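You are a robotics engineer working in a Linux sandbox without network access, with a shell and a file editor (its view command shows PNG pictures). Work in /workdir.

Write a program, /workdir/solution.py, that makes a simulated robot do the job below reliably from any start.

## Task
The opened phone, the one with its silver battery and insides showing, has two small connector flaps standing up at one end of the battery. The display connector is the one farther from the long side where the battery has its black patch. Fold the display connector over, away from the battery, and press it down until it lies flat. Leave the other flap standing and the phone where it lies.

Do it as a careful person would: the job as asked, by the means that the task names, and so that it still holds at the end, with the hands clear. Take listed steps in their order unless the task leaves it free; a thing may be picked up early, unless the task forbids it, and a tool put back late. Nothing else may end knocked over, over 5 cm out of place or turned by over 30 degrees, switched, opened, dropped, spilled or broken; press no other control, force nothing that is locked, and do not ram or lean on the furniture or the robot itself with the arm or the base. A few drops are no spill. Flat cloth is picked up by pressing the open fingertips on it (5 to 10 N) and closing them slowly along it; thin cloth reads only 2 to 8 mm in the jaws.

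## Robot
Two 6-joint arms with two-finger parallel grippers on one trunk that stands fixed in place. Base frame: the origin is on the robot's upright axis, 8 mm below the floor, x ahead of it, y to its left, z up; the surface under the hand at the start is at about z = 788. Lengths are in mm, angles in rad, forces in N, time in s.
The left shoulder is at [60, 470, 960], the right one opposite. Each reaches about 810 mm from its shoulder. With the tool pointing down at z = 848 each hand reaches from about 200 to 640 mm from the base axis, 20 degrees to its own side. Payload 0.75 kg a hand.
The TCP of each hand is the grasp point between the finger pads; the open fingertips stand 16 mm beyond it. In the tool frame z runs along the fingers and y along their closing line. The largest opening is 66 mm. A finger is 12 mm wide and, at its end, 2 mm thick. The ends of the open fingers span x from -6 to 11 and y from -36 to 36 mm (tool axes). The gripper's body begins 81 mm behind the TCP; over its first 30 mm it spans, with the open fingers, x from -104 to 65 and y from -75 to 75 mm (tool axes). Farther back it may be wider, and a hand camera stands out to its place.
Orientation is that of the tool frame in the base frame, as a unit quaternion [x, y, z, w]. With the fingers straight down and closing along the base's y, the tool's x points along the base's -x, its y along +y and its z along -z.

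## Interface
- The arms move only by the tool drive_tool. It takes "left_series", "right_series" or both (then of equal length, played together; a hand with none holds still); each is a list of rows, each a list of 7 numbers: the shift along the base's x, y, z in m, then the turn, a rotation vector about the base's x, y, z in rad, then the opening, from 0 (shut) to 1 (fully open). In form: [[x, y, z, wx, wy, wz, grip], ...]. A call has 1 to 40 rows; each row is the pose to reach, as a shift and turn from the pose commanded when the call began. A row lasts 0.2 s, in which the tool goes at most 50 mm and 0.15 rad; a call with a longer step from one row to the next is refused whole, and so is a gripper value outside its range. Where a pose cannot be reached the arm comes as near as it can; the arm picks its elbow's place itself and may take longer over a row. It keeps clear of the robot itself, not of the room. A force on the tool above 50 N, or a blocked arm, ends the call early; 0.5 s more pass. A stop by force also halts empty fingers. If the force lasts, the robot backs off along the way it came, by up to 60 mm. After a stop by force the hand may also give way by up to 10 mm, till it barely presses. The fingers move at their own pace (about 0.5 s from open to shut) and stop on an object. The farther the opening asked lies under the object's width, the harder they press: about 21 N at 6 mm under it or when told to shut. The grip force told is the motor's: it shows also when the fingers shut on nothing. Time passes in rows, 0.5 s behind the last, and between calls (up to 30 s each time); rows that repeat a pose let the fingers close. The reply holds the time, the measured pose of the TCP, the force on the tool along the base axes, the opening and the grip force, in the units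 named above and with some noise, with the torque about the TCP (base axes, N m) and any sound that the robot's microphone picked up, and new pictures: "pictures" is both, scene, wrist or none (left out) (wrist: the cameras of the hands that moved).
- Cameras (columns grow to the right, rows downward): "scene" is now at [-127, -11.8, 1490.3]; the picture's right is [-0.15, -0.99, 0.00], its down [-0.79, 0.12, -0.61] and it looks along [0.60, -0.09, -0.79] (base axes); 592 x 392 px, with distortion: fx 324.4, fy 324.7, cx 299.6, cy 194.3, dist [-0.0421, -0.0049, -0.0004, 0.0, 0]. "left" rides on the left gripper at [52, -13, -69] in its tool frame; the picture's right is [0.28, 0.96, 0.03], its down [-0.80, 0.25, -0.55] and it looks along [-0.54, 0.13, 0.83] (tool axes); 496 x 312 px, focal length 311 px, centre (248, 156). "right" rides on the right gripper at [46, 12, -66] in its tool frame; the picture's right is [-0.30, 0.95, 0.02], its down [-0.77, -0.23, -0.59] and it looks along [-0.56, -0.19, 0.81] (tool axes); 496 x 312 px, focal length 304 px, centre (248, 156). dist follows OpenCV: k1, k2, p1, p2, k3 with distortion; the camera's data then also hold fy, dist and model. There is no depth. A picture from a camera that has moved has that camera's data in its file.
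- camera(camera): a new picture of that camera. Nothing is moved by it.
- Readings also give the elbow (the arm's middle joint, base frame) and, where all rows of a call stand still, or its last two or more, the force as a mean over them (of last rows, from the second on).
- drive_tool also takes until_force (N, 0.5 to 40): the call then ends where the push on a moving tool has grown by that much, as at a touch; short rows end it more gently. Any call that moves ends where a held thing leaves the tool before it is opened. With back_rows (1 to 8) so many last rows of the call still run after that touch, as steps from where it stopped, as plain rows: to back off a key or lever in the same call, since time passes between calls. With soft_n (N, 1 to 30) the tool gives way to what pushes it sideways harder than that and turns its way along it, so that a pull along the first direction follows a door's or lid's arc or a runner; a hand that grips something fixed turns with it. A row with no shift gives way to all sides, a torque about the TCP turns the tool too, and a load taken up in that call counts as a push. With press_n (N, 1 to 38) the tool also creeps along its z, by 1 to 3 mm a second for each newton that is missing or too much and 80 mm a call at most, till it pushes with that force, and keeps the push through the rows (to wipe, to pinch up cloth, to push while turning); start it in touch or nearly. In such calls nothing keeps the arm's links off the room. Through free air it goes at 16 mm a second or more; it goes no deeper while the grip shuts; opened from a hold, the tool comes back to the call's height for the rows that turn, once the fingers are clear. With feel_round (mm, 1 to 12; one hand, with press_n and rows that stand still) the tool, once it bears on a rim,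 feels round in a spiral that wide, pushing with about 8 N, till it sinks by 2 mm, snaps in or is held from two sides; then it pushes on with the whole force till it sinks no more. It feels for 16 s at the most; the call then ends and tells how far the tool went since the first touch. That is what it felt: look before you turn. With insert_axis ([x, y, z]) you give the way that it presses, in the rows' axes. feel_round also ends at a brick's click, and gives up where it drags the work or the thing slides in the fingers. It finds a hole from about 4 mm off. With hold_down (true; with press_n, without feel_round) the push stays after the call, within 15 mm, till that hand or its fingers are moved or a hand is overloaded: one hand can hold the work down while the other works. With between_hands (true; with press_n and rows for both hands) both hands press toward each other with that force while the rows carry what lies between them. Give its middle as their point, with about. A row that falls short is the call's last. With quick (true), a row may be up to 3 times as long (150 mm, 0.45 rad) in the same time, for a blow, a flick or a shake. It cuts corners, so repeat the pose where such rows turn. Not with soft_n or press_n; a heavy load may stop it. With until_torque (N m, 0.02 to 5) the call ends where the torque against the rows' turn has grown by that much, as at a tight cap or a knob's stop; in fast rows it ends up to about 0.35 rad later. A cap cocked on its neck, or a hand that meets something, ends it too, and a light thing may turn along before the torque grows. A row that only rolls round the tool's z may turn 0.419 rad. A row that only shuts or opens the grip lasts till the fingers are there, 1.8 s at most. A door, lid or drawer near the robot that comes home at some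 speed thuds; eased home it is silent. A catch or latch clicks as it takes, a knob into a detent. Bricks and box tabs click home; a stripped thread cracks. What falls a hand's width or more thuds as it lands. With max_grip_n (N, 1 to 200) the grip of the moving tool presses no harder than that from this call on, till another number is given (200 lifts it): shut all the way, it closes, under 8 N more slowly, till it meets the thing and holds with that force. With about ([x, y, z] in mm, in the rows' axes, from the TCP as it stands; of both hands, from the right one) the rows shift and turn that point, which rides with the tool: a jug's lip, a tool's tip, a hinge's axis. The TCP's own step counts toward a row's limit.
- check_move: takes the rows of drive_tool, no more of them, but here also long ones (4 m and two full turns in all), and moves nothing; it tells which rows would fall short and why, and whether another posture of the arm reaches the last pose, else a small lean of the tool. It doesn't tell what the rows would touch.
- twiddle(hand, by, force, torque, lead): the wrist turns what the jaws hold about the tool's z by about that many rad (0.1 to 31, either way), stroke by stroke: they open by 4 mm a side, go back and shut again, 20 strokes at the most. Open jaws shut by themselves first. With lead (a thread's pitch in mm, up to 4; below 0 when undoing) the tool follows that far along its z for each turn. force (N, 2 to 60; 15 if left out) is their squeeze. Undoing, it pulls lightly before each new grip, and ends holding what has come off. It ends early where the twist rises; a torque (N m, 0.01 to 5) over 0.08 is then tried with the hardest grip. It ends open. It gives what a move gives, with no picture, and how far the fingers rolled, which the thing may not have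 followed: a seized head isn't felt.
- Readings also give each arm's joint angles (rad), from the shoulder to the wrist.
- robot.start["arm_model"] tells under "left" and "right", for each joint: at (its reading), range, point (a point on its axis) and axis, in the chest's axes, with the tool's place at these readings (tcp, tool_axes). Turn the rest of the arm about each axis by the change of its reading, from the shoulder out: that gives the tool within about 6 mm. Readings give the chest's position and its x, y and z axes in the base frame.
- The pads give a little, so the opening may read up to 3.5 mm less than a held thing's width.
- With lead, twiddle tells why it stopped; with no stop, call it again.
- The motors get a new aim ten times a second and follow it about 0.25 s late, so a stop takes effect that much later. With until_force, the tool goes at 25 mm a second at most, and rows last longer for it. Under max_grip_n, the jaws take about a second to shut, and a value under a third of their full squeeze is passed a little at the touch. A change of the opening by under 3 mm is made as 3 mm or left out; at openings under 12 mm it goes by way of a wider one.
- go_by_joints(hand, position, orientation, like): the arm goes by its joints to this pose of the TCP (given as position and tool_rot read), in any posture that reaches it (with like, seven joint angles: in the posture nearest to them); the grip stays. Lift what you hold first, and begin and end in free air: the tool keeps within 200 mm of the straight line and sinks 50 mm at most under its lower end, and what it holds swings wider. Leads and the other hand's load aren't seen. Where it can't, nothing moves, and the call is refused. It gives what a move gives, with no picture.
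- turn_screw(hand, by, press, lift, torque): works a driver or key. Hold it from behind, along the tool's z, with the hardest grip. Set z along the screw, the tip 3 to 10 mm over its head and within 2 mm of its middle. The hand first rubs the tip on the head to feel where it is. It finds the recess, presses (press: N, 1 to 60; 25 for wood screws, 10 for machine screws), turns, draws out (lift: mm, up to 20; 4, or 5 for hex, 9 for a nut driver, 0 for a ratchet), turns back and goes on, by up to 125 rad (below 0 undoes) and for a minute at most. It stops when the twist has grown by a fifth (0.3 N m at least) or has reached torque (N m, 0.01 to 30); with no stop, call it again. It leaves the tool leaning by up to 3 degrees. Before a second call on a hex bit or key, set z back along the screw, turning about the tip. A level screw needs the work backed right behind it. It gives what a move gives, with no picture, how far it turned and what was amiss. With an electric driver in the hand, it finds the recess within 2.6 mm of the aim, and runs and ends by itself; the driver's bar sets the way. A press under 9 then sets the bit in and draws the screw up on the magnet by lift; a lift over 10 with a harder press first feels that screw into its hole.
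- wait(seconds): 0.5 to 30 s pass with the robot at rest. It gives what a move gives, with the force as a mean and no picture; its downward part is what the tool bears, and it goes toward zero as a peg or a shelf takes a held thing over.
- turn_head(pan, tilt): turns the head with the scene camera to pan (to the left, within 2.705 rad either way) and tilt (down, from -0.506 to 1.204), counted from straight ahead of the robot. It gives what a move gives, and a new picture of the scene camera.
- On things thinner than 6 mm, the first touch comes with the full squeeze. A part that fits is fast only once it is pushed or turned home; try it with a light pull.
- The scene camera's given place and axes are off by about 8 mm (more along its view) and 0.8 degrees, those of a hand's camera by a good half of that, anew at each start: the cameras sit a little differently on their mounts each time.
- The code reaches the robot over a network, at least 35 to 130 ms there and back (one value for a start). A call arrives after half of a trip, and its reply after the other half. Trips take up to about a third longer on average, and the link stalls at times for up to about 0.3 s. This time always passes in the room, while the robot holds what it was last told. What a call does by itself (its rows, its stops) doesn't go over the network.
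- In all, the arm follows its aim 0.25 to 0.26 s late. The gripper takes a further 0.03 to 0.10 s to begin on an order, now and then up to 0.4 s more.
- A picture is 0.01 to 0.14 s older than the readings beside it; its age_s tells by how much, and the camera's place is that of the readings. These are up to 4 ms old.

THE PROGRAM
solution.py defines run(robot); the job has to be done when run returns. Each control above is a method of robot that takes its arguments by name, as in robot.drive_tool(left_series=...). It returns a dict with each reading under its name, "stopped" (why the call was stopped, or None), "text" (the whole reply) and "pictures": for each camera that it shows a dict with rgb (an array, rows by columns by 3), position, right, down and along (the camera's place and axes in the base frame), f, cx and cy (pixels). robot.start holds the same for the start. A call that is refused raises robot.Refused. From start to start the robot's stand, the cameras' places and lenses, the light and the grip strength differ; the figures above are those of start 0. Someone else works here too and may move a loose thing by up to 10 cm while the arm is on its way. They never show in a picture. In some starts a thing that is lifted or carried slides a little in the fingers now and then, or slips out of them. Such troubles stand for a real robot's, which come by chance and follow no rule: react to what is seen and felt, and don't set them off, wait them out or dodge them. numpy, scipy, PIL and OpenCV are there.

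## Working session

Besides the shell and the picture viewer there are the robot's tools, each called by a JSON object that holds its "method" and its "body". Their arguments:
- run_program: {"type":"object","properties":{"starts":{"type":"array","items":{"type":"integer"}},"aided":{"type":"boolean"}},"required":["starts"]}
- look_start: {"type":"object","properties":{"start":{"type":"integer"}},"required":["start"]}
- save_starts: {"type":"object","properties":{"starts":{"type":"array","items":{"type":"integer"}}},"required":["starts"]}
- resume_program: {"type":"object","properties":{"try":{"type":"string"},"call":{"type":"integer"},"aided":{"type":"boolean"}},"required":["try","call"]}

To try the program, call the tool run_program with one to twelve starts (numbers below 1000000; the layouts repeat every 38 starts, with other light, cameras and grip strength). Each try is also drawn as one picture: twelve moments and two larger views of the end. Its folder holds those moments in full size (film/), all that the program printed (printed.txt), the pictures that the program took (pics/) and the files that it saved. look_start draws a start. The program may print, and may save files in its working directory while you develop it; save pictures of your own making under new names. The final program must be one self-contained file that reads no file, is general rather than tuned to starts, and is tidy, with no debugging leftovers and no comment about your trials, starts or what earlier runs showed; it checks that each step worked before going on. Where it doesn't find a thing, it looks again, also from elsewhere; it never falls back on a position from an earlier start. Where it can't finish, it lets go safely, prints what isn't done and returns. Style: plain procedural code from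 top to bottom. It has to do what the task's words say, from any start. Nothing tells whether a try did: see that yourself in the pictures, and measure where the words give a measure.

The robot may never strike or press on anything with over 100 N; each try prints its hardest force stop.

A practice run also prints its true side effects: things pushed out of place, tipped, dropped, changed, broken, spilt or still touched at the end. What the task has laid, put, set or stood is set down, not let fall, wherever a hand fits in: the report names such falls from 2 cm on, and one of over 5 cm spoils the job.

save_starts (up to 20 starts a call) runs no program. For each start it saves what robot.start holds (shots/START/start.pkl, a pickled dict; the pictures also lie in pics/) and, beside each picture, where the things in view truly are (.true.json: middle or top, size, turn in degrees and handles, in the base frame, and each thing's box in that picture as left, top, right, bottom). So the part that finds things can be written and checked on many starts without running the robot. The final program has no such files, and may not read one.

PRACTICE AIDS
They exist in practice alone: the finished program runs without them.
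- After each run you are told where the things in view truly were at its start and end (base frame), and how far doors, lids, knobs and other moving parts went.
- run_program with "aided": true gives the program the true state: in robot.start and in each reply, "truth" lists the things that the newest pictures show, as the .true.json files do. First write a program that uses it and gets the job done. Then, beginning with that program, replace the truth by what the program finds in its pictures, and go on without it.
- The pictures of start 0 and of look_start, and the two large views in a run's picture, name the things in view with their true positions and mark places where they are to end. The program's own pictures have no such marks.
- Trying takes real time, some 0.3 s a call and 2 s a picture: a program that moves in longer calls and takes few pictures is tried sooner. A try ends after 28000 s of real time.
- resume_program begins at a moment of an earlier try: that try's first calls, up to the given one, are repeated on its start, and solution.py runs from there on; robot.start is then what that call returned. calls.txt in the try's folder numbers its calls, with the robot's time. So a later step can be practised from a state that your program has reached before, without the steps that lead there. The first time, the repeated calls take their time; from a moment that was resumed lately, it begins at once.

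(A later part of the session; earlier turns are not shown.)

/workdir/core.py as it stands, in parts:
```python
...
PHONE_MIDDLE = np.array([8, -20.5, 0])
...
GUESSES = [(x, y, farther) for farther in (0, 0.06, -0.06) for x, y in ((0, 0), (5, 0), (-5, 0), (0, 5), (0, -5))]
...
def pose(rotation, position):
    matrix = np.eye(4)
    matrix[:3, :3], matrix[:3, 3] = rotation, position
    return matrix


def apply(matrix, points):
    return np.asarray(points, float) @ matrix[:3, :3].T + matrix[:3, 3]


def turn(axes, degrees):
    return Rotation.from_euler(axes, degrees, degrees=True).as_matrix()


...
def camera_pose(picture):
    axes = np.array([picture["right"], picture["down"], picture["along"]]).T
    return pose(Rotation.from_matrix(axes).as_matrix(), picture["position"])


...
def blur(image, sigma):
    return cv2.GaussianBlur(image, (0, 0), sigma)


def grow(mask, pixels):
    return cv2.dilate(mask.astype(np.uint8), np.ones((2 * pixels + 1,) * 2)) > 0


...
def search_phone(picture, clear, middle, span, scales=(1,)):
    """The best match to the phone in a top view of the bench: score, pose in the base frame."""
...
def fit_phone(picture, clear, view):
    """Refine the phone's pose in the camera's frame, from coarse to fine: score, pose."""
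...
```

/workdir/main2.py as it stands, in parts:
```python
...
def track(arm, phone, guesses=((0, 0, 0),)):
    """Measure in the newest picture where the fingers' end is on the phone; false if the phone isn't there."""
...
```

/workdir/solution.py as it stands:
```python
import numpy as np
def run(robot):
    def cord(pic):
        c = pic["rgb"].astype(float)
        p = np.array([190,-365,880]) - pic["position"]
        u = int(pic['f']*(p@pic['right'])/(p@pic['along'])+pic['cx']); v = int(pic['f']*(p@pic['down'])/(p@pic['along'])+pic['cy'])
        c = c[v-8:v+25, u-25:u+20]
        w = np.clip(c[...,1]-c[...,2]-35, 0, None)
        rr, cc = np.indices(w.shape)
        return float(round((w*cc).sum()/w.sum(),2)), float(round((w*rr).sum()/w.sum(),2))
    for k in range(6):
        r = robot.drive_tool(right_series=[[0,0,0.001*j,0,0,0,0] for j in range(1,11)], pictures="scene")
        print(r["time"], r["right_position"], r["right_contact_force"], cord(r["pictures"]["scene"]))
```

{"method": "resume_program", "body": {"try": "016_start5032", "call": 15, "aided": true}}

```text
start 5032: the program ran to its end; ended at 54 s after 6 calls; force stops 0; side effects: none; picture: runs/030_start5032/film.png
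truly, at the start (base frame, mm): display connector middle [395.0, 7.0, 791.0], turned to 59.5 degrees (shut 0.0, open 100.0); taped camera module middle [394.0, 186.0, 897.0], turned -3.0 degrees; lens sticker strip middle [443.0, 187.0, 861.0], turned -3.0 degrees; carded battery middle [479.0, 319.0, 942.0], turned -120.0 degrees; green display box middle [500.0, 250.0, 890.0], turned -92.0 degrees; green display box middle [500.0, 251.0, 850.0], turned -92.0 degrees; green display box middle [501.0, 251.0, 810.0], turned -93.0 degrees; pry card middle [386.0, 89.0, 781.0], turned -13.0 degrees; display box middle [490.0, 258.0, 784.0], turned -93.0 degrees; screen protector pack middle [506.0, 142.0, 791.0], turned -91.0 degrees; phone volume key middle [367.0, 31.0, 785.0], slid to -0.0 (shut 0.0, open 1.0); main board middle [405.0, 32.0, 785.0], turned -93.0 degrees; wooden-handled pry stick middle [530.0, 96.0, 785.0], turned -5.0 degrees; phone power key middle [365.0, 5.0, 785.0], slid to -0.0 (shut 0.0, open 1.0); flux pen middle [544.0, 96.0, 792.0], turned -4.0 degrees; battery connector middle [425.0, 1.0, 792.0], turned to 96.0 degrees (shut 0.0, open 100.0)
truly, at the end (base frame, mm): display connector middle [395.0, 10.0, 786.0], turned to -0.0 degrees (shut 0.0, open 100.0); battery connector middle [424.0, 1.0, 792.0], turned to 96.0 degrees (shut 0.0, open 100.0); opened phone middle [401.0, -17.0, 783.0], turned -95.0 degrees; phone power key middle [364.0, 4.0, 785.0], slid to -0.0 (shut 0.0, open 1.0); phone battery middle [399.0, -37.0, 786.0], turned -95.0 degrees; main board middle [405.0, 32.0, 785.0], turned -93.0 degrees; phone volume key middle [367.0, 31.0, 785.0], slid to -0.0 (shut 0.0, open 1.0); taped camera module middle [394.0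, 186.0, 897.0], turned -3.0 degrees; pry card middle [386.0, 89.0, 781.0], turned -13.0 degrees; board cover middle [497.0, -9.0, 783.0], turned -94.0 degrees; phone back cover middle [499.0, -55.0, 782.0], turned -94.0 degrees; silicone repair mat middle [478.0, -88.0, 780.0], turned -93.0 degrees; lens sticker strip middle [443.0, 187.0, 861.0], turned -3.0 degrees; wooden-handled pry stick middle [530.0, 96.0, 785.0], turned -5.0 degrees; carded battery middle [479.0, 319.0, 942.0], turned -120.0 degrees; green display box middle [500.0, 250.0, 890.0], turned -92.0 degrees
truly, parts that move: display connector turns from 0 (shut) to 100 (open) degrees: 59.5 at the start, -0 to 59.5 on the way, -0 at the end; phone volume key slides from 0 (shut) to 1 (open) mm: -0 at the start, -0 to -0 on the way, -0 at the end; phone power key slides from 0 (shut) to 1 (open) mm: -0 at the start, -0 to -0 on the way, -0 at the end; battery connector turns from 0 (shut) to 100 (open) degrees: 96 at the start, 96 to 96 on the way, 96 at the end
40.7 [396.9, 6.5, 801.7] [-0.4, -1.2, 0.0] (20.62, 8.7)
43.3 [394.0, 2.3, 800.9] [-3.9, -4.7, -4.5] (20.61, 8.67)
45.9 [392.2, 1.4, 801.9] [-1.9, -2.3, -9.0] (20.64, 8.57)
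48.6 [391.9, 0.9, 809.9] [-3.6, -3.4, -8.6] (20.64, 8.63)
51.2 [392.1, 0.8, 820.6] [-0.5, 0.2, -9.1] (20.65, 8.61)
53.8 [392.8, 1.6, 830.0] [-2.5, -4.1, -8.8] (20.62, 8.66)
```

{"method": "resume_program", "body": {"try": "016_start5032", "call": 14, "aided": true}}

```text
start 5032: the program ran to its end; ended at 52 s after 6 calls; force stops 0; side effects: none; picture: runs/031_start5032/film.png
truly, at the start (base frame, mm): display connector middle [395.0, 7.0, 791.0], turned to 59.5 degrees (shut 0.0, open 100.0); taped camera module middle [394.0, 186.0, 897.0], turned -3.0 degrees; lens sticker strip middle [443.0, 187.0, 861.0], turned -3.0 degrees; carded battery middle [479.0, 319.0, 942.0], turned -120.0 degrees; green display box middle [500.0, 250.0, 890.0], turned -92.0 degrees; green display box middle [500.0, 251.0, 850.0], turned -92.0 degrees; green display box middle [501.0, 251.0, 810.0], turned -93.0 degrees; pry card middle [386.0, 89.0, 781.0], turned -13.0 degrees; display box middle [490.0, 258.0, 784.0], turned -93.0 degrees; screen protector pack middle [506.0, 142.0, 791.0], turned -91.0 degrees; phone volume key middle [367.0, 31.0, 785.0], slid to -0.0 (shut 0.0, open 1.0); main board middle [405.0, 32.0, 785.0], turned -93.0 degrees; wooden-handled pry stick middle [530.0, 96.0, 785.0], turned -5.0 degrees; phone power key middle [365.0, 5.0, 785.0], slid to -0.0 (shut 0.0, open 1.0); flux pen middle [544.0, 96.0, 792.0], turned -4.0 degrees; battery connector middle [425.0, 1.0, 792.0], turned to 96.0 degrees (shut 0.0, open 100.0)
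truly, at the end (base frame, mm): display connector middle [395.0, 10.0, 787.0], turned to 11.8 degrees (shut 0.0, open 100.0); battery connector middle [425.0, 1.0, 792.0], turned to 96.0 degrees (shut 0.0, open 100.0); opened phone middle [401.0, -17.0, 783.0], turned -95.0 degrees; phone power key middle [365.0, 5.0, 785.0], slid to -0.0 (shut 0.0, open 1.0); main board middle [405.0, 32.0, 785.0], turned -93.0 degrees; phone battery middle [399.0, -37.0, 786.0], turned -95.0 degrees; phone volume key middle [367.0, 31.0, 785.0], slid to -0.0 (shut 0.0, open 1.0); taped camera module middle [394.0, 186.0, 897.0], turned -3.0 degrees; pry card middle [386.0, 89.0, 781.0], turned -13.0 degrees; board cover middle [497.0, -9.0, 783.0], turned -94.0 degrees; phone back cover middle [499.0, -55.0, 782.0], turned -94.0 degrees; silicone repair mat middle [478.0, -88.0, 780.0], turned -93.0 degrees; lens sticker strip middle [443.0, 187.0, 861.0], turned -3.0 degrees; wooden-handled pry stick middle [530.0, 96.0, 785.0], turned -5.0 degrees; carded battery middle [479.0, 319.0, 942.0], turned -120.0 degrees; green display box middle [500.0, 250.0, 890.0], turned -92.0 degrees
truly, parts that move: display connector turns from 0 (shut) to 100 (open) degrees: 59.5 at the start, 8.9 to 59.5 on the way, 11.8 at the end; phone volume key slides from 0 (shut) to 1 (open) mm: -0 at the start, -0 to -0 on the way, -0 at the end; phone power key slides from 0 (shut) to 1 (open) mm: -0 at the start, -0 to -0 on the way, -0 at the end; battery connector turns from 0 (shut) to 100 (open) degrees: 96 at the start, 96 to 96 on the way, 96 at the end
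38.9 [395.6, 4.1, 802.1] [-11.2, -14.9, -0.8] (20.64, 8.62)
41.5 [393.3, 2.9, 803.8] [-6.0, -6.7, -3.9] (20.63, 8.64)
44.2 [392.3, 1.5, 805.0] [-1.0, -1.5, -8.2] (20.65, 8.61)
46.8 [392.0, 1.2, 811.6] [-2.5, -3.6, -9.5] (20.63, 8.64)
49.4 [392.5, 2.3, 822.3] [-2.7, -4.0, -8.9] (20.67, 8.58)
52.1 [393.3, 2.7, 834.1] [1.4, 1.4, -8.2] (20.69, 8.5)
```

```bash
cd /workdir && cat devwrap.py; python - <<'E'
import json,glob
for run in ['016_start5032','027_start7616']:
    print(run)
    for f in sorted(glob.glob(f'runs/{run}/pics/*right.json'))[-10:]:
        c=json.load(open(f)); print(f[-14:],c['position'],c['along'])
E
```

```text
_run,_track,_fit,_fm,_sp,_cl=run,track,fit_phone,fit_mount,search_phone,choose_lean
SC=[]
def fit_phone(*a):
    o=_fit(*a);SC.append(round(float(o[0]),2));return o
def fit_mount(*a):
    o=_fm(*a);print('mount %.2f'%o[0],apply(o[1],TIP).round(2));return o
def search_phone(*a):
    o=_sp(*a);print('search %.2f'%o[0],o[1][:3,3].round(),round(np.degrees(np.arctan2(o[1][1,0],o[1][0,0]))));return o
def choose_lean(arm,phone):
    o=_cl(arm,phone);print('lean',o,np.degrees(np.arcsin(phone['lean'][:2,2])).round());return o
def track(arm,phone,*a):
    SC.clear();r=arm['reply']
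    e=apply(np.linalg.inv(phone["place"]) @ tool_pose(r), TIP)
    o=_track(arm,phone,*a)
    t={x['name']:x for x in r.get('truth',[])}
    lag=joints_for(arm,tool_pose(r))-joints_for(arm,arm["aim"])
    if o:
        r.update(view=phone['view'],mount=arm['mount'],tip=phone['tip'],score=max(SC),surprise=phone['tip']-e,lag=lag)
        print('#%d'%r['n'],SC,'tip',phone['tip'].round(1),'surp',(phone['tip']-e).round(1),'ax',np.degrees(Rotation.from_matrix(phone['axes']).as_rotvec()).round(1),'lag',(lag*1000).round().astype(int)[[0,1,3,4,5]],'Fz',r['right_contact_force'][2],t.get('display connector',{}).get('now',''),r.get('heard',''))
    else: print('#%d'%r['n'],'LOST',SC)
    return o
def run(robot):
    import pickle,sys,io,contextlib
    LOG=[robot.start]
    np.set_printoptions(suppress=True,linewidth=200)
    class W:
        def __getattr__(s,n):
            f=getattr(robot,n)
            if n in('start','Refused'): return f
            def g(*a,**k):
                r=f(*a,**k);r['call']=(n,k);r['n']=len(LOG);LOG.append(r)
                if r.get('stopped') or 'reach' in r['text']: print('!!',r['n'],r.get('stopped'),[(a,b) for a,b in r.items() if 'reach' in a])
                if r.get('heard'): print('heard',r['n'],r['heard'])
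                return r
            return g
    buf=io.StringIO()
    try:
        with contextlib.redirect_stdout(buf): _run(W())
    finally:
        pickle.dump(LOG,open('log.pkl','wb'));open('dev.txt','w').write(buf.getvalue())
        print('\n'.join(l for l in buf.getvalue().splitlines() if l[:1].isupper() or l[:2]=='!!'))
016_start5032
013_right.json [348.3, -3.2, 870.7] [0.5749, 0.1404, -0.806]
015_right.json [348.2, -0.7, 870.3] [0.5747, 0.1401, -0.8062]
016_right.json [348.0, -0.0, 868.8] [0.5733, 0.1332, -0.8085]
017_right.json [348.0, 0.1, 868.4] [0.5736, 0.1296, -0.8088]
019_right.json [348.0, 0.1, 868.4] [0.5737, 0.1296, -0.8087]
020_right.json [348.8, 1.4, 868.1] [0.5698, 0.1279, -0.8118]
021_right.json [349.5, 2.0, 867.6] [0.5747, 0.1323, -0.8076]
023_right.json [348.6, 0.2, 894.5] [0.5776, 0.132, -0.8055]
024_right.json [335.4, -4.9, 903.0] [0.5766, 0.1412, -0.8047]
025_right.json [336.3, -3.7, 996.3] [0.5756, 0.1464, -0.8046]
027_start7616
013_right.json [339.0, -7.1, 870.4] [0.5914, 0.0581, -0.8042]
015_right.json [339.3, -4.4, 869.6] [0.5915, 0.0578, -0.8042]
016_right.json [338.5, -3.1, 868.8] [0.5898, 0.0517, -0.806]
017_right.json [338.4, -3.2, 868.3] [0.5895, 0.0498, -0.8062]
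019_right.json [338.6, -3.3, 868.3] [0.5868, 0.054, -0.8079]
020_right.json [338.9, -3.0, 867.7] [0.5846, 0.0516, -0.8097]
021_right.json [338.9, -2.8, 867.7] [0.5853, 0.0501, -0.8093]
023_right.json [338.8, -3.0, 893.6] [0.5901, 0.0551, -0.8055]
024_right.json [327.2, -8.6, 903.4] [0.5941, 0.0547, -0.8025]
025_right.json [326.6, -8.5, 993.8] [0.5942, 0.0578, -0.8023]
```

```bash
cd /workdir && python - <<'E'
from PIL import Image
out=Image.new('RGB',(1440,720))
for i,run in enumerate(['016_start5032','027_start7616']):
    for j,n in enumerate(['019','020','021']):
        im=Image.open(f'runs/{run}/pics/{n}_right.png')
        out.paste(im.crop((170,120,330,240)).resize((480,360),Image.LANCZOS),(480*j,360*i))
out.save('v/rel.png')
E
```

```text
(no output)
```

View /workdir/v/rel.png

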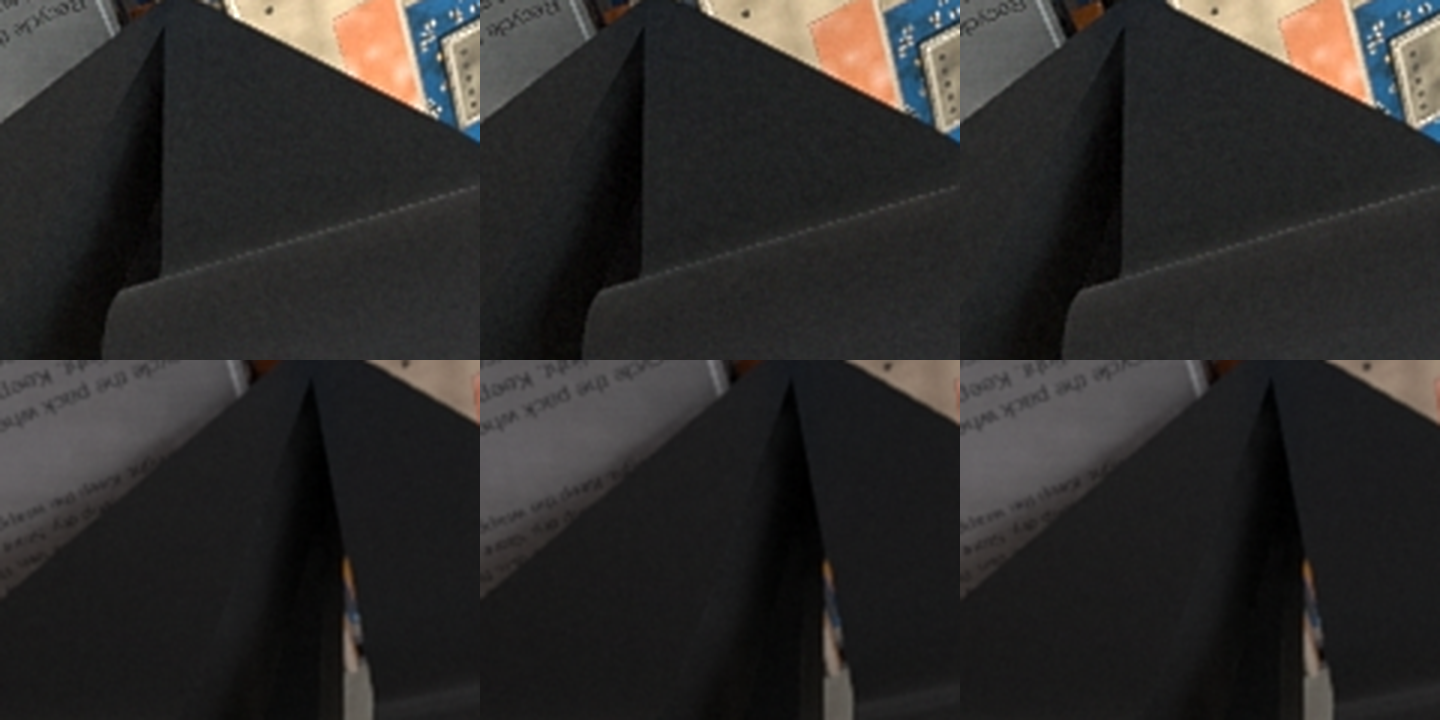

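```bash
cd /workdir && cat > cordwrap.py <<'E'

_run=run
def run(robot):
    def cord(pic):
        c = pic["rgb"].astype(float)
        p = np.array([190,-365,880]) - pic["position"]
        u = int(pic['f']*(p@pic['right'])/(p@pic['along'])+pic['cx']); v = int(pic['f']*(p@pic['down'])/(p@pic['along'])+pic['cy'])
        c = c[v+2:v+25, u-25:u+20]
        w = np.clip(c[...,1]-c[...,2]-35, 0, None)
        rr, cc = np.indices(w.shape)
        return (w*cc).sum()/(w.sum()+1e-6)
    out=[]
    class W:
        def __getattr__(s,n):
            f=getattr(robot,n)
            if n!='drive_tool': return f
            def g(**k):
                k['pictures']='both'
                r=f(**k); out.append('%.0fs:%.1f%s'%(r['time'],cord(r['pictures']['scene']),'*' if r.get('heard') else ''))
                return r
            return g
    _run(W())
    print(*out)
E
cat core.py main2.py cordwrap.py > solution.py
```

```text
(no output)
```

{"method": "run_program", "body": {"starts": [16,54,92,130,7616], "aided": true}}

```text
start 16: the program ran to its end; ended at 44 s after 18 calls; force stops 0; side effects: none; picture: runs/032_start16/film.png
truly, at the start (base frame, mm): display connector middle [395.0, 7.0, 791.0], turned to 59.5 degrees (shut 0.0, open 100.0); taped camera module middle [394.0, 186.0, 897.0], turned -3.0 degrees; blue sticker middle [347.0, 192.0, 867.0], turned -3.0 degrees; lens sticker strip middle [443.0, 187.0, 861.0], turned -3.0 degrees; carded battery middle [479.0, 319.0, 942.0], turned -120.0 degrees; green display box middle [500.0, 250.0, 890.0], turned -92.0 degrees; green display box middle [500.0, 251.0, 850.0], turned -92.0 degrees; green display box middle [500.0, 251.0, 810.0], turned -93.0 degrees; pry card middle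 [386.0, 89.0, 781.0], turned -13.0 degrees; display box middle [490.0, 258.0, 784.0], turned -93.0 degrees; screen protector pack middle [506.0, 142.0, 791.0], turned -91.0 degrees; phone volume key middle [367.0, 31.0, 785.0], slid to -0.0 (shut 0.0, open 1.0); main board middle [405.0, 32.0, 785.0], turned -93.0 degrees; wooden-handled pry stick middle [530.0, 96.0, 785.0], turned -5.0 degrees; touch panel box middle [487.0, 366.0, 788.0], turned -93.0 degrees; phone power key middle [365.0, 5.0, 785.0], slid to -0.0 (shut 0.0, open 1.0)
truly, at the end (base frame, mm): display connector middle [395.0, 10.0, 786.0], turned to -0.0 degrees (shut 0.0, open 100.0); taped camera module middle [394.0, 186.0, 897.0], turned -3.0 degrees; blue sticker middle [347.0, 192.0, 867.0], turned -3.0 degrees; lens sticker strip middle [443.0, 187.0, 861.0], turned -3.0 degrees; battery connector middle [425.0, 2.0, 792.0], turned to 96.0 degrees (shut 0.0, open 100.0); phone power key middle [365.0, 5.0, 785.0], slid to -0.0 (shut 0.0, open 1.0); phone battery middle [399.0, -37.0, 786.0], turned -95.0 degrees; phone volume key middle [367.0, 31.0, 785.0], slid to -0.0 (shut 0.0, open 1.0); opened phone middle [401.0, -16.0, 783.0], turned -95.0 degrees; main board middle [405.0, 33.0, 785.0], turned -93.0 degrees; carded battery middle [479.0, 319.0, 942.0], turned -120.0 degrees; green display box middle [500.0, 250.0, 890.0], turned -92.0 degrees; pry card middle [386.0, 89.0, 781.0], turned -13.0 degrees; green display box middle [500.0, 251.0, 850.0], turned -92.0 degrees; board cover middle [497.0, -9.0, 783.0], turned -94.0 degrees; phone back cover middle [499.0, -55.0, 782.0], turned -94.0 degrees
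truly, parts that move: display connector turns from 0 (shut) to 100 (open) degrees: 59.5 at the start, -0 to 59.5 on the way, -0 at the end; phone volume key slides from 0 (shut) to 1 (open) mm: -0 at the start, -0 to -0 on the way, -0 at the end; phone power key slides from 0 (shut) to 1 (open) mm: -0 at the start, -0 to -0 on the way, -0 at the end; battery connector turns from 0 (shut) to 100 (open) degrees: 96 at the start, 96 to 96 on the way, 96 at the end
The display connector is seen at 0 degrees, with a click heard.
Done: the display connector is folded over and pressed flat.
4s:27.5 9s:27.4 12s:27.5 14s:27.4 16s:27.4 18s:27.4 21s:27.4 23s:27.4 25s:27.4 27s:27.4 29s:27.4 31s:27.4 33s:27.4 34s:27.4* 37s:27.4 39s:27.4 41s:27.4 44s:27.4

start 54: the program ran to its end; ended at 46 s after 19 calls; force stops 0; side effects: none; picture: runs/032_start54/film.png
truly, at the start (base frame, mm): display connector middle [395.0, 7.0, 791.0], turned to 59.5 degrees (shut 0.0, open 100.0); taped camera module middle [394.0, 186.0, 897.0], turned -3.0 degrees; blue sticker middle [347.0, 192.0, 867.0], turned -3.0 degrees; lens sticker strip middle [443.0, 187.0, 861.0], turned -3.0 degrees; carded battery middle [479.0, 319.0, 942.0], turned -120.0 degrees; green display box middle [500.0, 250.0, 890.0], turned -92.0 degrees; pry card middle [386.0, 89.0, 781.0], turned -13.0 degrees; green display box middle [500.0, 251.0, 850.0], turned -92.0 degrees; soldering iron middle [313.0, -355.0, 851.0], turned -176.0 degrees; phone volume key middle [367.0, 31.0, 785.0], slid to -0.0 (shut 0.0, open 1.0); grey precision screwdriver middle [390.0, -228.0, 789.0], turned -174.0 degrees; steel tweezers middle [429.0, -183.0, 785.0], turned 14.0 degrees; main board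 middle [405.0, 32.0, 785.0], turned -93.0 degrees; steel tweezers leg middle [430.0, -190.0, 785.0], turned to -0.0 degrees (shut 0.0, open 5.0); phone power key middle [365.0, 5.0, 785.0], slid to -0.0 (shut 0.0, open 1.0); green display box middle [501.0, 251.0, 810.0], turned -93.0 degrees
truly, at the end (base frame, mm): display connector middle [396.0, 10.0, 786.0], turned to -0.0 degrees (shut 0.0, open 100.0); battery connector middle [425.0, 2.0, 792.0], turned to 96.0 degrees (shut 0.0, open 100.0); phone power key middle [365.0, 5.0, 785.0], slid to -0.0 (shut 0.0, open 1.0); phone battery middle [400.0, -37.0, 786.0], turned -95.0 degrees; opened phone middle [401.0, -16.0, 783.0], turned -95.0 degrees; phone volume key middle [367.0, 32.0, 785.0], slid to -0.0 (shut 0.0, open 1.0); main board middle [406.0, 32.0, 785.0], turned -93.0 degrees; taped camera module middle [394.0, 186.0, 897.0], turned -3.0 degrees; pry card middle [386.0, 89.0, 781.0], turned -13.0 degrees; blue sticker middle [347.0, 192.0, 867.0], turned -3.0 degrees; board cover middle [497.0, -9.0, 783.0], turned -94.0 degrees; phone back cover middle [499.0, -55.0, 782.0], turned -94.0 degrees; sim tray middle [497.0, -67.0, 783.0], turned -78.0 degrees; silicone repair mat middle [478.0, -88.0, 780.0], turned -93.0 degrees; lens sticker strip middle [443.0, 187.0, 861.0], turned -3.0 degrees; wooden-handled pry stick middle [530.0, 96.0, 785.0], turned -5.0 degrees
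truly, parts that move: display connector turns from 0 (shut) to 100 (open) degrees: 59.5 at the start, -0 to 59.5 on the way, -0 at the end; phone volume key slides from 0 (shut) to 1 (open) mm: -0 at the start, -0 to -0 on the way, -0 at the end; steel tweezers leg turns from 0 (shut) to 5 (open) degrees: -0 at the start, -0 to -0 on the way, -0 at the end; phone power key slides from 0 (shut) to 1 (open) mm: -0 at the start, -0 to -0 on the way, -0 at the end; battery connector turns from 0 (shut) to 100 (open) degrees: 96 at the start, 96 to 96 on the way, 96 at the end
The display connector is seen at 2 degrees, with a click heard.
Done: the display connector is folded over and pressed flat.
4s:16.2 9s:16.3 12s:16.4 14s:16.3 16s:16.3 18s:16.3 20s:16.4 23s:16.3 25s:16.3 27s:16.3 29s:16.4 30s:16.4 32s:16.2 34s:16.2 36s:16.2* 38s:16.4 41s:16.3 43s:16.4 46s:16.3

start 92: the program ran to its end; ended at 51 s after 21 calls; force stops 0; side effects: none; picture: runs/032_start92/film.png
truly, at the start (base frame, mm): display connector middle [395.0, 7.0, 791.0], turned to 59.5 degrees (shut 0.0, open 100.0); taped camera module middle [394.0, 186.0, 897.0], turned -3.0 degrees; blue sticker middle [347.0, 192.0, 867.0], turned -3.0 degrees; lens sticker strip middle [443.0, 187.0, 861.0], turned -3.0 degrees; pry card middle [386.0, 89.0, 781.0], turned -13.0 degrees; green display box middle [500.0, 250.0, 890.0], turned -92.0 degrees; phone volume key middle [367.0, 31.0, 785.0], slid to -0.0 (shut 0.0, open 1.0); carded battery middle [479.0, 319.0, 942.0], turned -120.0 degrees; main board middle [405.0, 32.0, 785.0], turned -93.0 degrees; phone battery middle [399.0, -37.0, 786.0], turned -95.0 degrees; phone power key middle [365.0, 5.0, 785.0],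 slid to -0.0 (shut 0.0, open 1.0); green display box middle [500.0, 251.0, 850.0], turned -92.0 degrees; steel tweezers middle [429.0, -183.0, 785.0], turned 14.0 degrees; opened phone middle [401.0, -17.0, 783.0], turned -95.0 degrees; steel tweezers leg middle [430.0, -190.0, 785.0], turned to -0.0 degrees (shut 0.0, open 5.0); grey precision screwdriver middle [390.0, -228.0, 789.0], turned -174.0 degrees
truly, at the end (base frame, mm): display connector middle [395.0, 10.0, 786.0], turned to -0.0 degrees (shut 0.0, open 100.0); taped camera module middle [394.0, 186.0, 897.0], turned -3.0 degrees; battery connector middle [425.0, 1.0, 792.0], turned to 96.0 degrees (shut 0.0, open 100.0); phone power key middle [365.0, 5.0, 785.0], slid to -0.0 (shut 0.0, open 1.0); blue sticker middle [347.0, 192.0, 867.0], turned -3.0 degrees; phone battery middle [399.0, -37.0, 786.0], turned -95.0 degrees; phone volume key middle [367.0, 31.0, 785.0], slid to -0.0 (shut 0.0, open 1.0); opened phone middle [401.0, -17.0, 783.0], turned -95.0 degrees; main board middle [405.0, 32.0, 785.0], turned -93.0 degrees; pry card middle [386.0, 89.0, 781.0], turned -13.0 degrees; board cover middle [497.0, -9.0, 783.0], turned -94.0 degrees; lens sticker strip middle [443.0, 187.0, 861.0], turned -3.0 degrees; phone back cover middle [499.0, -55.0, 782.0], turned -94.0 degrees; sim tray middle [497.0, -67.0, 783.0], turned -78.0 degrees; silicone repair mat middle [478.0, -88.0, 780.0], turned -93.0 degrees; wooden-handled pry stick middle [530.0, 96.0, 785.0], turned -5.0 degrees
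truly, parts that move: display connector turns from 0 (shut) to 100 (open) degrees: 59.5 at the start, -0 to 59.5 on the way, -0 at the end; phone volume key slides from 0 (shut) to 1 (open) mm: -0 at the start, -0 to -0 on the way, -0 at the end; phone power key slides from 0 (shut) to 1 (open) mm: -0 at the start, -0 to -0 on the way, -0 at the end; steel tweezers leg turns from 0 (shut) to 5 (open) degrees: -0 at the start, -0 to -0 on the way, -0 at the end; battery connector turns from 0 (shut) to 100 (open) degrees: 96 at the start, 96 to 96 on the way, 96 at the end
The display connector is seen at 0 degrees, with a click heard.
Done: the display connector is folded over and pressed flat.
4s:12.5 9s:12.5 12s:12.6 14s:12.5 16s:12.5 19s:12.4 21s:12.4 23s:12.4 25s:12.5 27s:12.4 29s:12.5 31s:12.4 33s:12.4 35s:12.5 37s:12.4 39s:12.4 41s:12.4* 43s:12.4 45s:12.4 47s:12.5 50s:12.5

start 130: the program ran to its end; ended at 45 s after 19 calls; force stops 0; side effects: none; picture: runs/032_start130/film.png
truly, at the start (base frame, mm): display connector middle [395.0, 7.0, 791.0], turned to 59.5 degrees (shut 0.0, open 100.0); taped camera module middle [394.0, 186.0, 897.0], turned -3.0 degrees; carded battery middle [479.0, 319.0, 942.0], turned -120.0 degrees; lens sticker strip middle [443.0, 187.0, 861.0], turned -3.0 degrees; green display box middle [500.0, 250.0, 890.0], turned -92.0 degrees; green display box middle [500.0, 251.0, 850.0], turned -92.0 degrees; phone battery middle [399.0, -37.0, 786.0], turned -95.0 degrees; opened phone middle [401.0, -17.0, 783.0], turned -95.0 degrees; steel tweezers middle [429.0, -183.0, 785.0], turned 14.0 degrees; phone power key middle [365.0, 5.0, 785.0], slid to -0.0 (shut 0.0, open 1.0); steel tweezers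 leg middle [430.0, -190.0, 785.0], turned to -0.0 degrees (shut 0.0, open 5.0); green display box middle [501.0, 251.0, 810.0], turned -93.0 degrees; battery connector middle [425.0, 1.0, 792.0], turned to 96.0 degrees (shut 0.0, open 100.0); grey precision screwdriver middle [390.0, -228.0, 789.0], turned -174.0 degrees; phone volume key middle [367.0, 31.0, 785.0], slid to -0.0 (shut 0.0, open 1.0); grey screwdriver swivel cap middle [444.0, -222.0, 790.0], turned to 0.0 degrees (shut 0.0, open 360.0)
truly, at the end (base frame, mm): display connector middle [395.0, 10.0, 786.0], turned to -0.0 degrees (shut 0.0, open 100.0); taped camera module middle [394.0, 186.0, 897.0], turned -3.0 degrees; phone power key middle [365.0, 5.0, 785.0], slid to -0.0 (shut 0.0, open 1.0); phone battery middle [399.0, -37.0, 786.0], turned -95.0 degrees; opened phone middle [401.0, -17.0, 783.0], turned -95.0 degrees; phone volume key middle [367.0, 31.0, 785.0], slid to -0.0 (shut 0.0, open 1.0); main board middle [405.0, 32.0, 785.0], turned -93.0 degrees; carded battery middle [479.0, 319.0, 942.0], turned -120.0 degrees; pry card middle [386.0, 89.0, 781.0], turned -13.0 degrees; lens sticker strip middle [443.0, 187.0, 861.0], turned -3.0 degrees; green display box middle [500.0, 250.0, 890.0], turned -92.0 degrees; board cover middle [497.0, -9.0, 783.0], turned -94.0 degrees; phone back cover middle [499.0, -55.0, 782.0], turned -94.0 degrees; sim tray middle [497.0, -67.0, 783.0], turned -78.0 degrees; silicone repair mat middle [478.0, -88.0, 780.0], turned -93.0 degrees; green display box middle [500.0, 251.0, 850.0], turned -92.0 degrees
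truly, parts that move: display connector turns from 0 (shut) to 100 (open) degrees: 59.5 at the start, -0 to 59.5 on the way, -0 at the end; phone power key slides from 0 (shut) to 1 (open) mm: -0 at the start, -0 to -0 on the way, -0 at the end; steel tweezers leg turns from 0 (shut) to 5 (open) degrees: -0 at the start, -0 to -0 on the way, -0 at the end; battery connector turns from 0 (shut) to 100 (open) degrees: 96 at the start, 96 to 96 on the way, 96 at the end; phone volume key slides from 0 (shut) to 1 (open) mm: -0 at the start, -0 to -0 on the way, -0 at the end; grey screwdriver swivel cap turns from 0 (shut) to 360 (open) degrees: 0 at the start, 0 to 0 on the way, 0 at the end
The display connector is seen at 1 degrees, with a click heard.
Done: the display connector is folded over and pressed flat.
4s:23.5 9s:23.4 12s:23.5 14s:23.5 16s:23.5 18s:23.4 20s:23.5 22s:23.5 24s:23.5 26s:23.4 28s:23.5 30s:23.4 32s:23.4 34s:23.4 35s:23.4* 37s:23.5 40s:23.4 42s:23.5 44s:23.5

start 7616: the program ran to its end; ended at 47 s after 20 calls; force stops 0; side effects: iron cord is still touched; picture: runs/032_start7616/film.png
truly, at the start (base frame, mm): display connector middle [395.0, 7.0, 791.0], turned to 59.5 degrees (shut 0.0, open 100.0); taped camera module middle [394.0, 186.0, 897.0], turned -3.0 degrees; blue sticker middle [347.0, 192.0, 867.0], turned -3.0 degrees; lens sticker strip middle [443.0, 187.0, 861.0], turned -3.0 degrees; green display box middle [500.0, 250.0, 890.0], turned -92.0 degrees; carded battery middle [479.0, 319.0, 942.0], turned -120.0 degrees; steel tweezers middle [429.0, -183.0, 785.0], turned 14.0 degrees; grey precision screwdriver middle [390.0, -228.0, 789.0], turned -174.0 degrees; steel tweezers leg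 middle [430.0, -189.0, 785.0], turned to -0.0 degrees (shut 0.0, open 5.0); grey screwdriver swivel cap middle [444.0, -222.0, 790.0], turned to 0.0 degrees (shut 0.0, open 360.0); pink precision screwdriver middle [415.0, -249.0, 788.0], turned 177.0 degrees; rubber band middle [464.0, -212.0, 782.0]; metal spudger middle [438.0, -241.0, 782.0], turned -174.0 degrees; green display box middle [500.0, 251.0, 850.0], turned -92.0 degrees; cleaning toothbrush middle [406.0, -273.0, 789.0], turned -4.0 degrees; pink screwdriver swivel cap middle [473.0, -252.0, 788.0], turned to 0.1 degrees (shut 0.0, open 360.0)
truly, at the end (base frame, mm): display connector middle [395.0, 10.0, 786.0], turned to -0.0 degrees (shut 0.0, open 100.0); taped camera module middle [394.0, 186.0, 897.0], turned -3.0 degrees; blue sticker middle [347.0, 192.0, 867.0], turned -3.0 degrees; battery connector middle [425.0, 1.0, 792.0], turned to 96.0 degrees (shut 0.0, open 100.0); phone power key middle [365.0, 5.0, 785.0], slid to -0.0 (shut 0.0, open 1.0); phone battery middle [399.0, -37.0, 786.0], turned -95.0 degrees; opened phone middle [401.0, -17.0, 783.0], turned -95.0 degrees; main board middle [405.0, 32.0, 785.0], turned -93.0 degrees; lens sticker strip middle [443.0, 187.0, 861.0], turned -3.0 degrees; pry card middle [386.0, 89.0, 781.0], turned -13.0 degrees; green display box middle [500.0, 250.0, 890.0], turned -92.0 degrees; carded battery middle [479.0, 319.0, 942.0], turned -120.0 degrees; board cover middle [497.0, -9.0, 783.0], turned -94.0 degrees; phone back cover middle [499.0, -55.0, 782.0], turned -94.0 degrees; sim tray middle [497.0, -66.0, 783.0], turned -78.0 degrees; silicone repair mat middle [478.0, -88.0, 780.0], turned -93.0 degrees
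truly, parts that move: display connector turns from 0 (shut) to 100 (open) degrees: 59.5 at the start, -0 to 59.5 on the way, -0 at the end; steel tweezers leg turns from 0 (shut) to 5 (open) degrees: -0 at the start, -0 to -0 on the way, -0 at the end; grey screwdriver swivel cap turns from 0 (shut) to 360 (open) degrees: 0 at the start, 0 to 0 on the way, 0 at the end; pink screwdriver swivel cap turns from 0 (shut) to 360 (open) degrees: 0.1 at the start, 0.1 to 0.1 on the way, 0.1 at the end; battery connector turns from 0 (shut) to 100 (open) degrees: 96 at the start, 96 to 96 on the way, 96 at the end; phone power key slides from 0 (shut) to 1 (open) mm: -0 at the start, -0 to -0 on the way, -0 at the end; phone volume key slides from 0 (shut) to 1 (open) mm: -0 at the start, -0 to -0 on the way, -0 at the end
The display connector is seen at 1 degrees, with a click heard.
Done: the display connector is folded over and pressed flat.
3s:23.9 9s:24.0 12s:23.9 14s:24.0 16s:24.1 18s:24.1 21s:24.0 23s:24.1 24s:24.1 26s:24.1 28s:24.1 30s:24.1 32s:24.0 34s:24.0 36s:23.9 38s:24.0* 40s:23.0 42s:23.2 44s:23.2 47s:23.2
```

```bash
cd /workdir && cat > solution.py <<'E'
def run(robot):
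    s = robot.start
    print(s["time"], s.get("heard"), s["right_contact_force"], s["right_position"], s["right_joint angles"], s["right_elbow"])
E
```

```text
(no output)
```

{"method": "resume_program", "body": {"try": "032_start7616", "call": 17, "aided": true}}

```text
start 7616: the program ran to its end; ended at 40 s after 0 calls; force stops 0; side effects: iron cord is still touched; picture: runs/033_start7616/film.png
truly, at the start (base frame, mm): display connector middle [395.0, 7.0, 791.0], turned to 59.5 degrees (shut 0.0, open 100.0); taped camera module middle [394.0, 186.0, 897.0], turned -3.0 degrees; blue sticker middle [347.0, 192.0, 867.0], turned -3.0 degrees; lens sticker strip middle [443.0, 187.0, 861.0], turned -3.0 degrees; green display box middle [500.0, 250.0, 890.0], turned -92.0 degrees; carded battery middle [479.0, 319.0, 942.0], turned -120.0 degrees; steel tweezers middle [429.0, -183.0, 785.0], turned 14.0 degrees; grey precision screwdriver middle [390.0, -228.0, 789.0], turned -174.0 degrees; steel tweezers leg middle [430.0, -189.0, 785.0], turned to -0.0 degrees (shut 0.0, open 5.0); grey screwdriver swivel cap middle [444.0, -222.0, 790.0], turned to 0.0 degrees (shut 0.0, open 360.0); pink precision screwdriver middle [415.0, -249.0, 788.0], turned 177.0 degrees; rubber band middle [464.0, -212.0, 782.0]; metal spudger middle [438.0, -241.0, 782.0], turned -174.0 degrees; green display box middle [500.0, 251.0, 850.0], turned -92.0 degrees; cleaning toothbrush middle [406.0, -273.0, 789.0], turned -4.0 degrees; pink screwdriver swivel cap middle [473.0, -252.0, 788.0], turned to 0.1 degrees (shut 0.0, open 360.0)
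truly, at the end (base frame, mm): display connector middle [395.0, 10.0, 786.0], turned to -0.0 degrees (shut 0.0, open 100.0); battery connector middle [425.0, 1.0, 792.0], turned to 96.0 degrees (shut 0.0, open 100.0); main board middle [405.0, 32.0, 785.0], turned -93.0 degrees; opened phone middle [401.0, -17.0, 783.0], turned -95.0 degrees; phone power key middle [365.0, 5.0, 785.0], slid to -0.0 (shut 0.0, open 1.0); phone volume key middle [367.0, 31.0, 785.0], slid to -0.0 (shut 0.0, open 1.0); phone battery middle [399.0, -37.0, 786.0], turned -95.0 degrees; pry card middle [386.0, 89.0, 781.0], turned -13.0 degrees; board cover middle [497.0, -9.0, 783.0], turned -94.0 degrees; taped camera module middle [394.0, 186.0, 897.0], turned -3.0 degrees; phone back cover middle [499.0, -55.0, 782.0], turned -94.0 degrees; silicone repair mat middle [478.0, -88.0, 780.0], turned -93.0 degrees; blue sticker middle [347.0, 192.0, 867.0], turned -3.0 degrees; wooden-handled pry stick middle [530.0, 96.0, 785.0], turned -5.0 degrees; lens sticker strip middle [443.0, 187.0, 861.0], turned -3.0 degrees; flux pen middle [544.0, 96.0, 792.0], turned -4.0 degrees
truly, parts that move: display connector turns from 0 (shut) to 100 (open) degrees: 59.5 at the start, -0 to 59.5 on the way, -0 at the end; steel tweezers leg turns from 0 (shut) to 5 (open) degrees: -0 at the start, -0 to -0 on the way, -0 at the end; grey screwdriver swivel cap turns from 0 (shut) to 360 (open) degrees: 0 at the start, 0 to 0 on the way, 0 at the end; pink screwdriver swivel cap turns from 0 (shut) to 360 (open) degrees: 0.1 at the start, 0.1 to 0.1 on the way, 0.1 at the end; battery connector turns from 0 (shut) to 100 (open) degrees: 96 at the start, 96 to 96 on the way, 96 at the end; phone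 power key slides from 0 (shut) to 1 (open) mm: -0 at the start, -0 to -0 on the way, -0 at the end; phone volume key slides from 0 (shut) to 1 (open) mm: -0 at the start, -0 to -0 on the way, -0 at the end
39.7 None [-1.3, -1.9, 2.5] [397.5, 8.0, 802.0] [0.888, 0.798, 0.0, 1.255, 0.286, 0.791, 0.81] [221.9, -270.9, 1126.9]
```

```bash
cd /workdir && cat core.py main2.py > solution.py && cat > replay.py <<'E'
import sys, glob, json, numpy as np
from PIL import Image
from final_v1 import *
from multiprocessing import Pool
np.set_printoptions(suppress=True, linewidth=200)
def load(f):
    p=json.load(open(f)); p['rgb']=np.array(Image.open(f[:-5]+'.png').convert('RGB')); return p
def one(run):
    ps=[load(f) for f in sorted(glob.glob(run+'/pics/*right.json'))]
    _,place=search_phone(load(run+'/pics/000_scene.json'),np.ones(load(run+'/pics/000_scene.json')['rgb'].shape[:2]),(500,0),480)
    dark=lambda p: ~grow(cv2.erode((blur(p['rgb'].astype(np.float32).max(2),1.5)<62).astype(np.uint8),np.ones((15,15))),12)
    p=ps[1]
    _,place=search_phone(p,dark(p),apply(place,PHONE_MIDDLE),240,(0.86,0.93,1,1.07,1.15))
    out=[]
    for p in ps[1:-3]:
        best=(0,None)
        for ax,ay,fa in GUESSES:
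            g=np.linalg.inv(camera_pose(p))@place@pose(turn('xy',(ax,ay)),(0,0,0)); g[:3,3]*=1+fa
            best=max(best,fit_phone(p,dark(p),g),key=lambda f:f[0])
            if best[0]>0.55: break
        place=camera_pose(p)@best[1]; out.append((best[0],best[1]))
    ref=np.linalg.inv(out[10][1]); pt=apply(out[10][1],(0,6.5,5))
    return run[5:]+' '+' '.join('%s'%(apply(np.linalg.inv(v),pt)-(0,6.5,5)).round(1) for s,v in out[-3:])+' %.2f'%out[-1][0]
if __name__=='__main__':
    cv2.setNumThreads(1)
    for l in Pool(4).map(one,sorted(sum([glob.glob('runs/'+a) for a in sys.argv[1:]],[]))): print(l)
E
OMP_NUM_THREADS=1 python replay.py '032*' '016*' '027*'
```

```text
Still running in the background as job /tmp/bash_jobs.1000/bf1b1dbfac19 (pid 5488).
```

```bash
nproc; top -bn1 | head -14
```

```text
2
top - 23:44:08 up  3:13,  0 users,  load average: 4.09, 3.52, 2.00
Tasks: 93 total, 5 running, 88 sleep, 0 d-sleep, 0 stopped, 0 zombie
%Cpu(s): 95.3 us,  4.7 sy,  0.0 ni,  0.0 id,  0.0 wa,  0.0 hi,  0.0 si,  0.0 st 
MiB Mem :   3983.7 total,   3152.7 free,    669.6 used,    386.0 buff/cache     
MiB Swap:      0.0 total,      0.0 free,      0.0 used.   3314.1 avail Mem 

  PID USER      PR  NI    VIRT    RES    SHR S  %CPU  %MEM     TIME+ COMMAND
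 5496 agent     20   0  457412 135840  25248 R  52.0   3.3   4:47.04 python3.13
 5493 agent     20   0  438348 120544  25248 R  47.3   3.0   4:47.30 python3.13
 5494 agent     20   0  407132  89460  25248 R  47.3   2.2   4:47.59 python3.13
 5495 agent     20   0  437908 120104  25236 R  47.3   2.9   4:45.97 python3.13
    1 root      10 -10   65660  13304  10128 S   0.0   0.3   0:42.98 process_a+
    2 root      20   0       0      0      0 S   0.0   0.0   0:00.00 kthreadd
    3 root      20   0       0      0      0 S   0.0   0.0   0:00.00 pool_work+
```

```bash
cd /workdir && kill -- -$(cat /tmp/bash_jobs.1000/bf1b1dbfac19/pid); cat > relwrap.py <<'E'

_press=press
def press(robot,arm,phone):
    o=_press(robot,arm,phone)
    a=phone['tip'].copy()
    track(arm,phone)
    tool=np.linalg.inv(phone['view'])@arm['mount']
    print('Release',a.round(1),'->',phone['tip'].round(1),'corners',apply(tool,[(8.8,0,16),(-1.2,0,16)]).round(1).tolist(),arm['reply']['right_contact_force'])
    return o
E
cat core.py main2.py relwrap.py devwrap.py > solution.py
```

```text
(no output)
```

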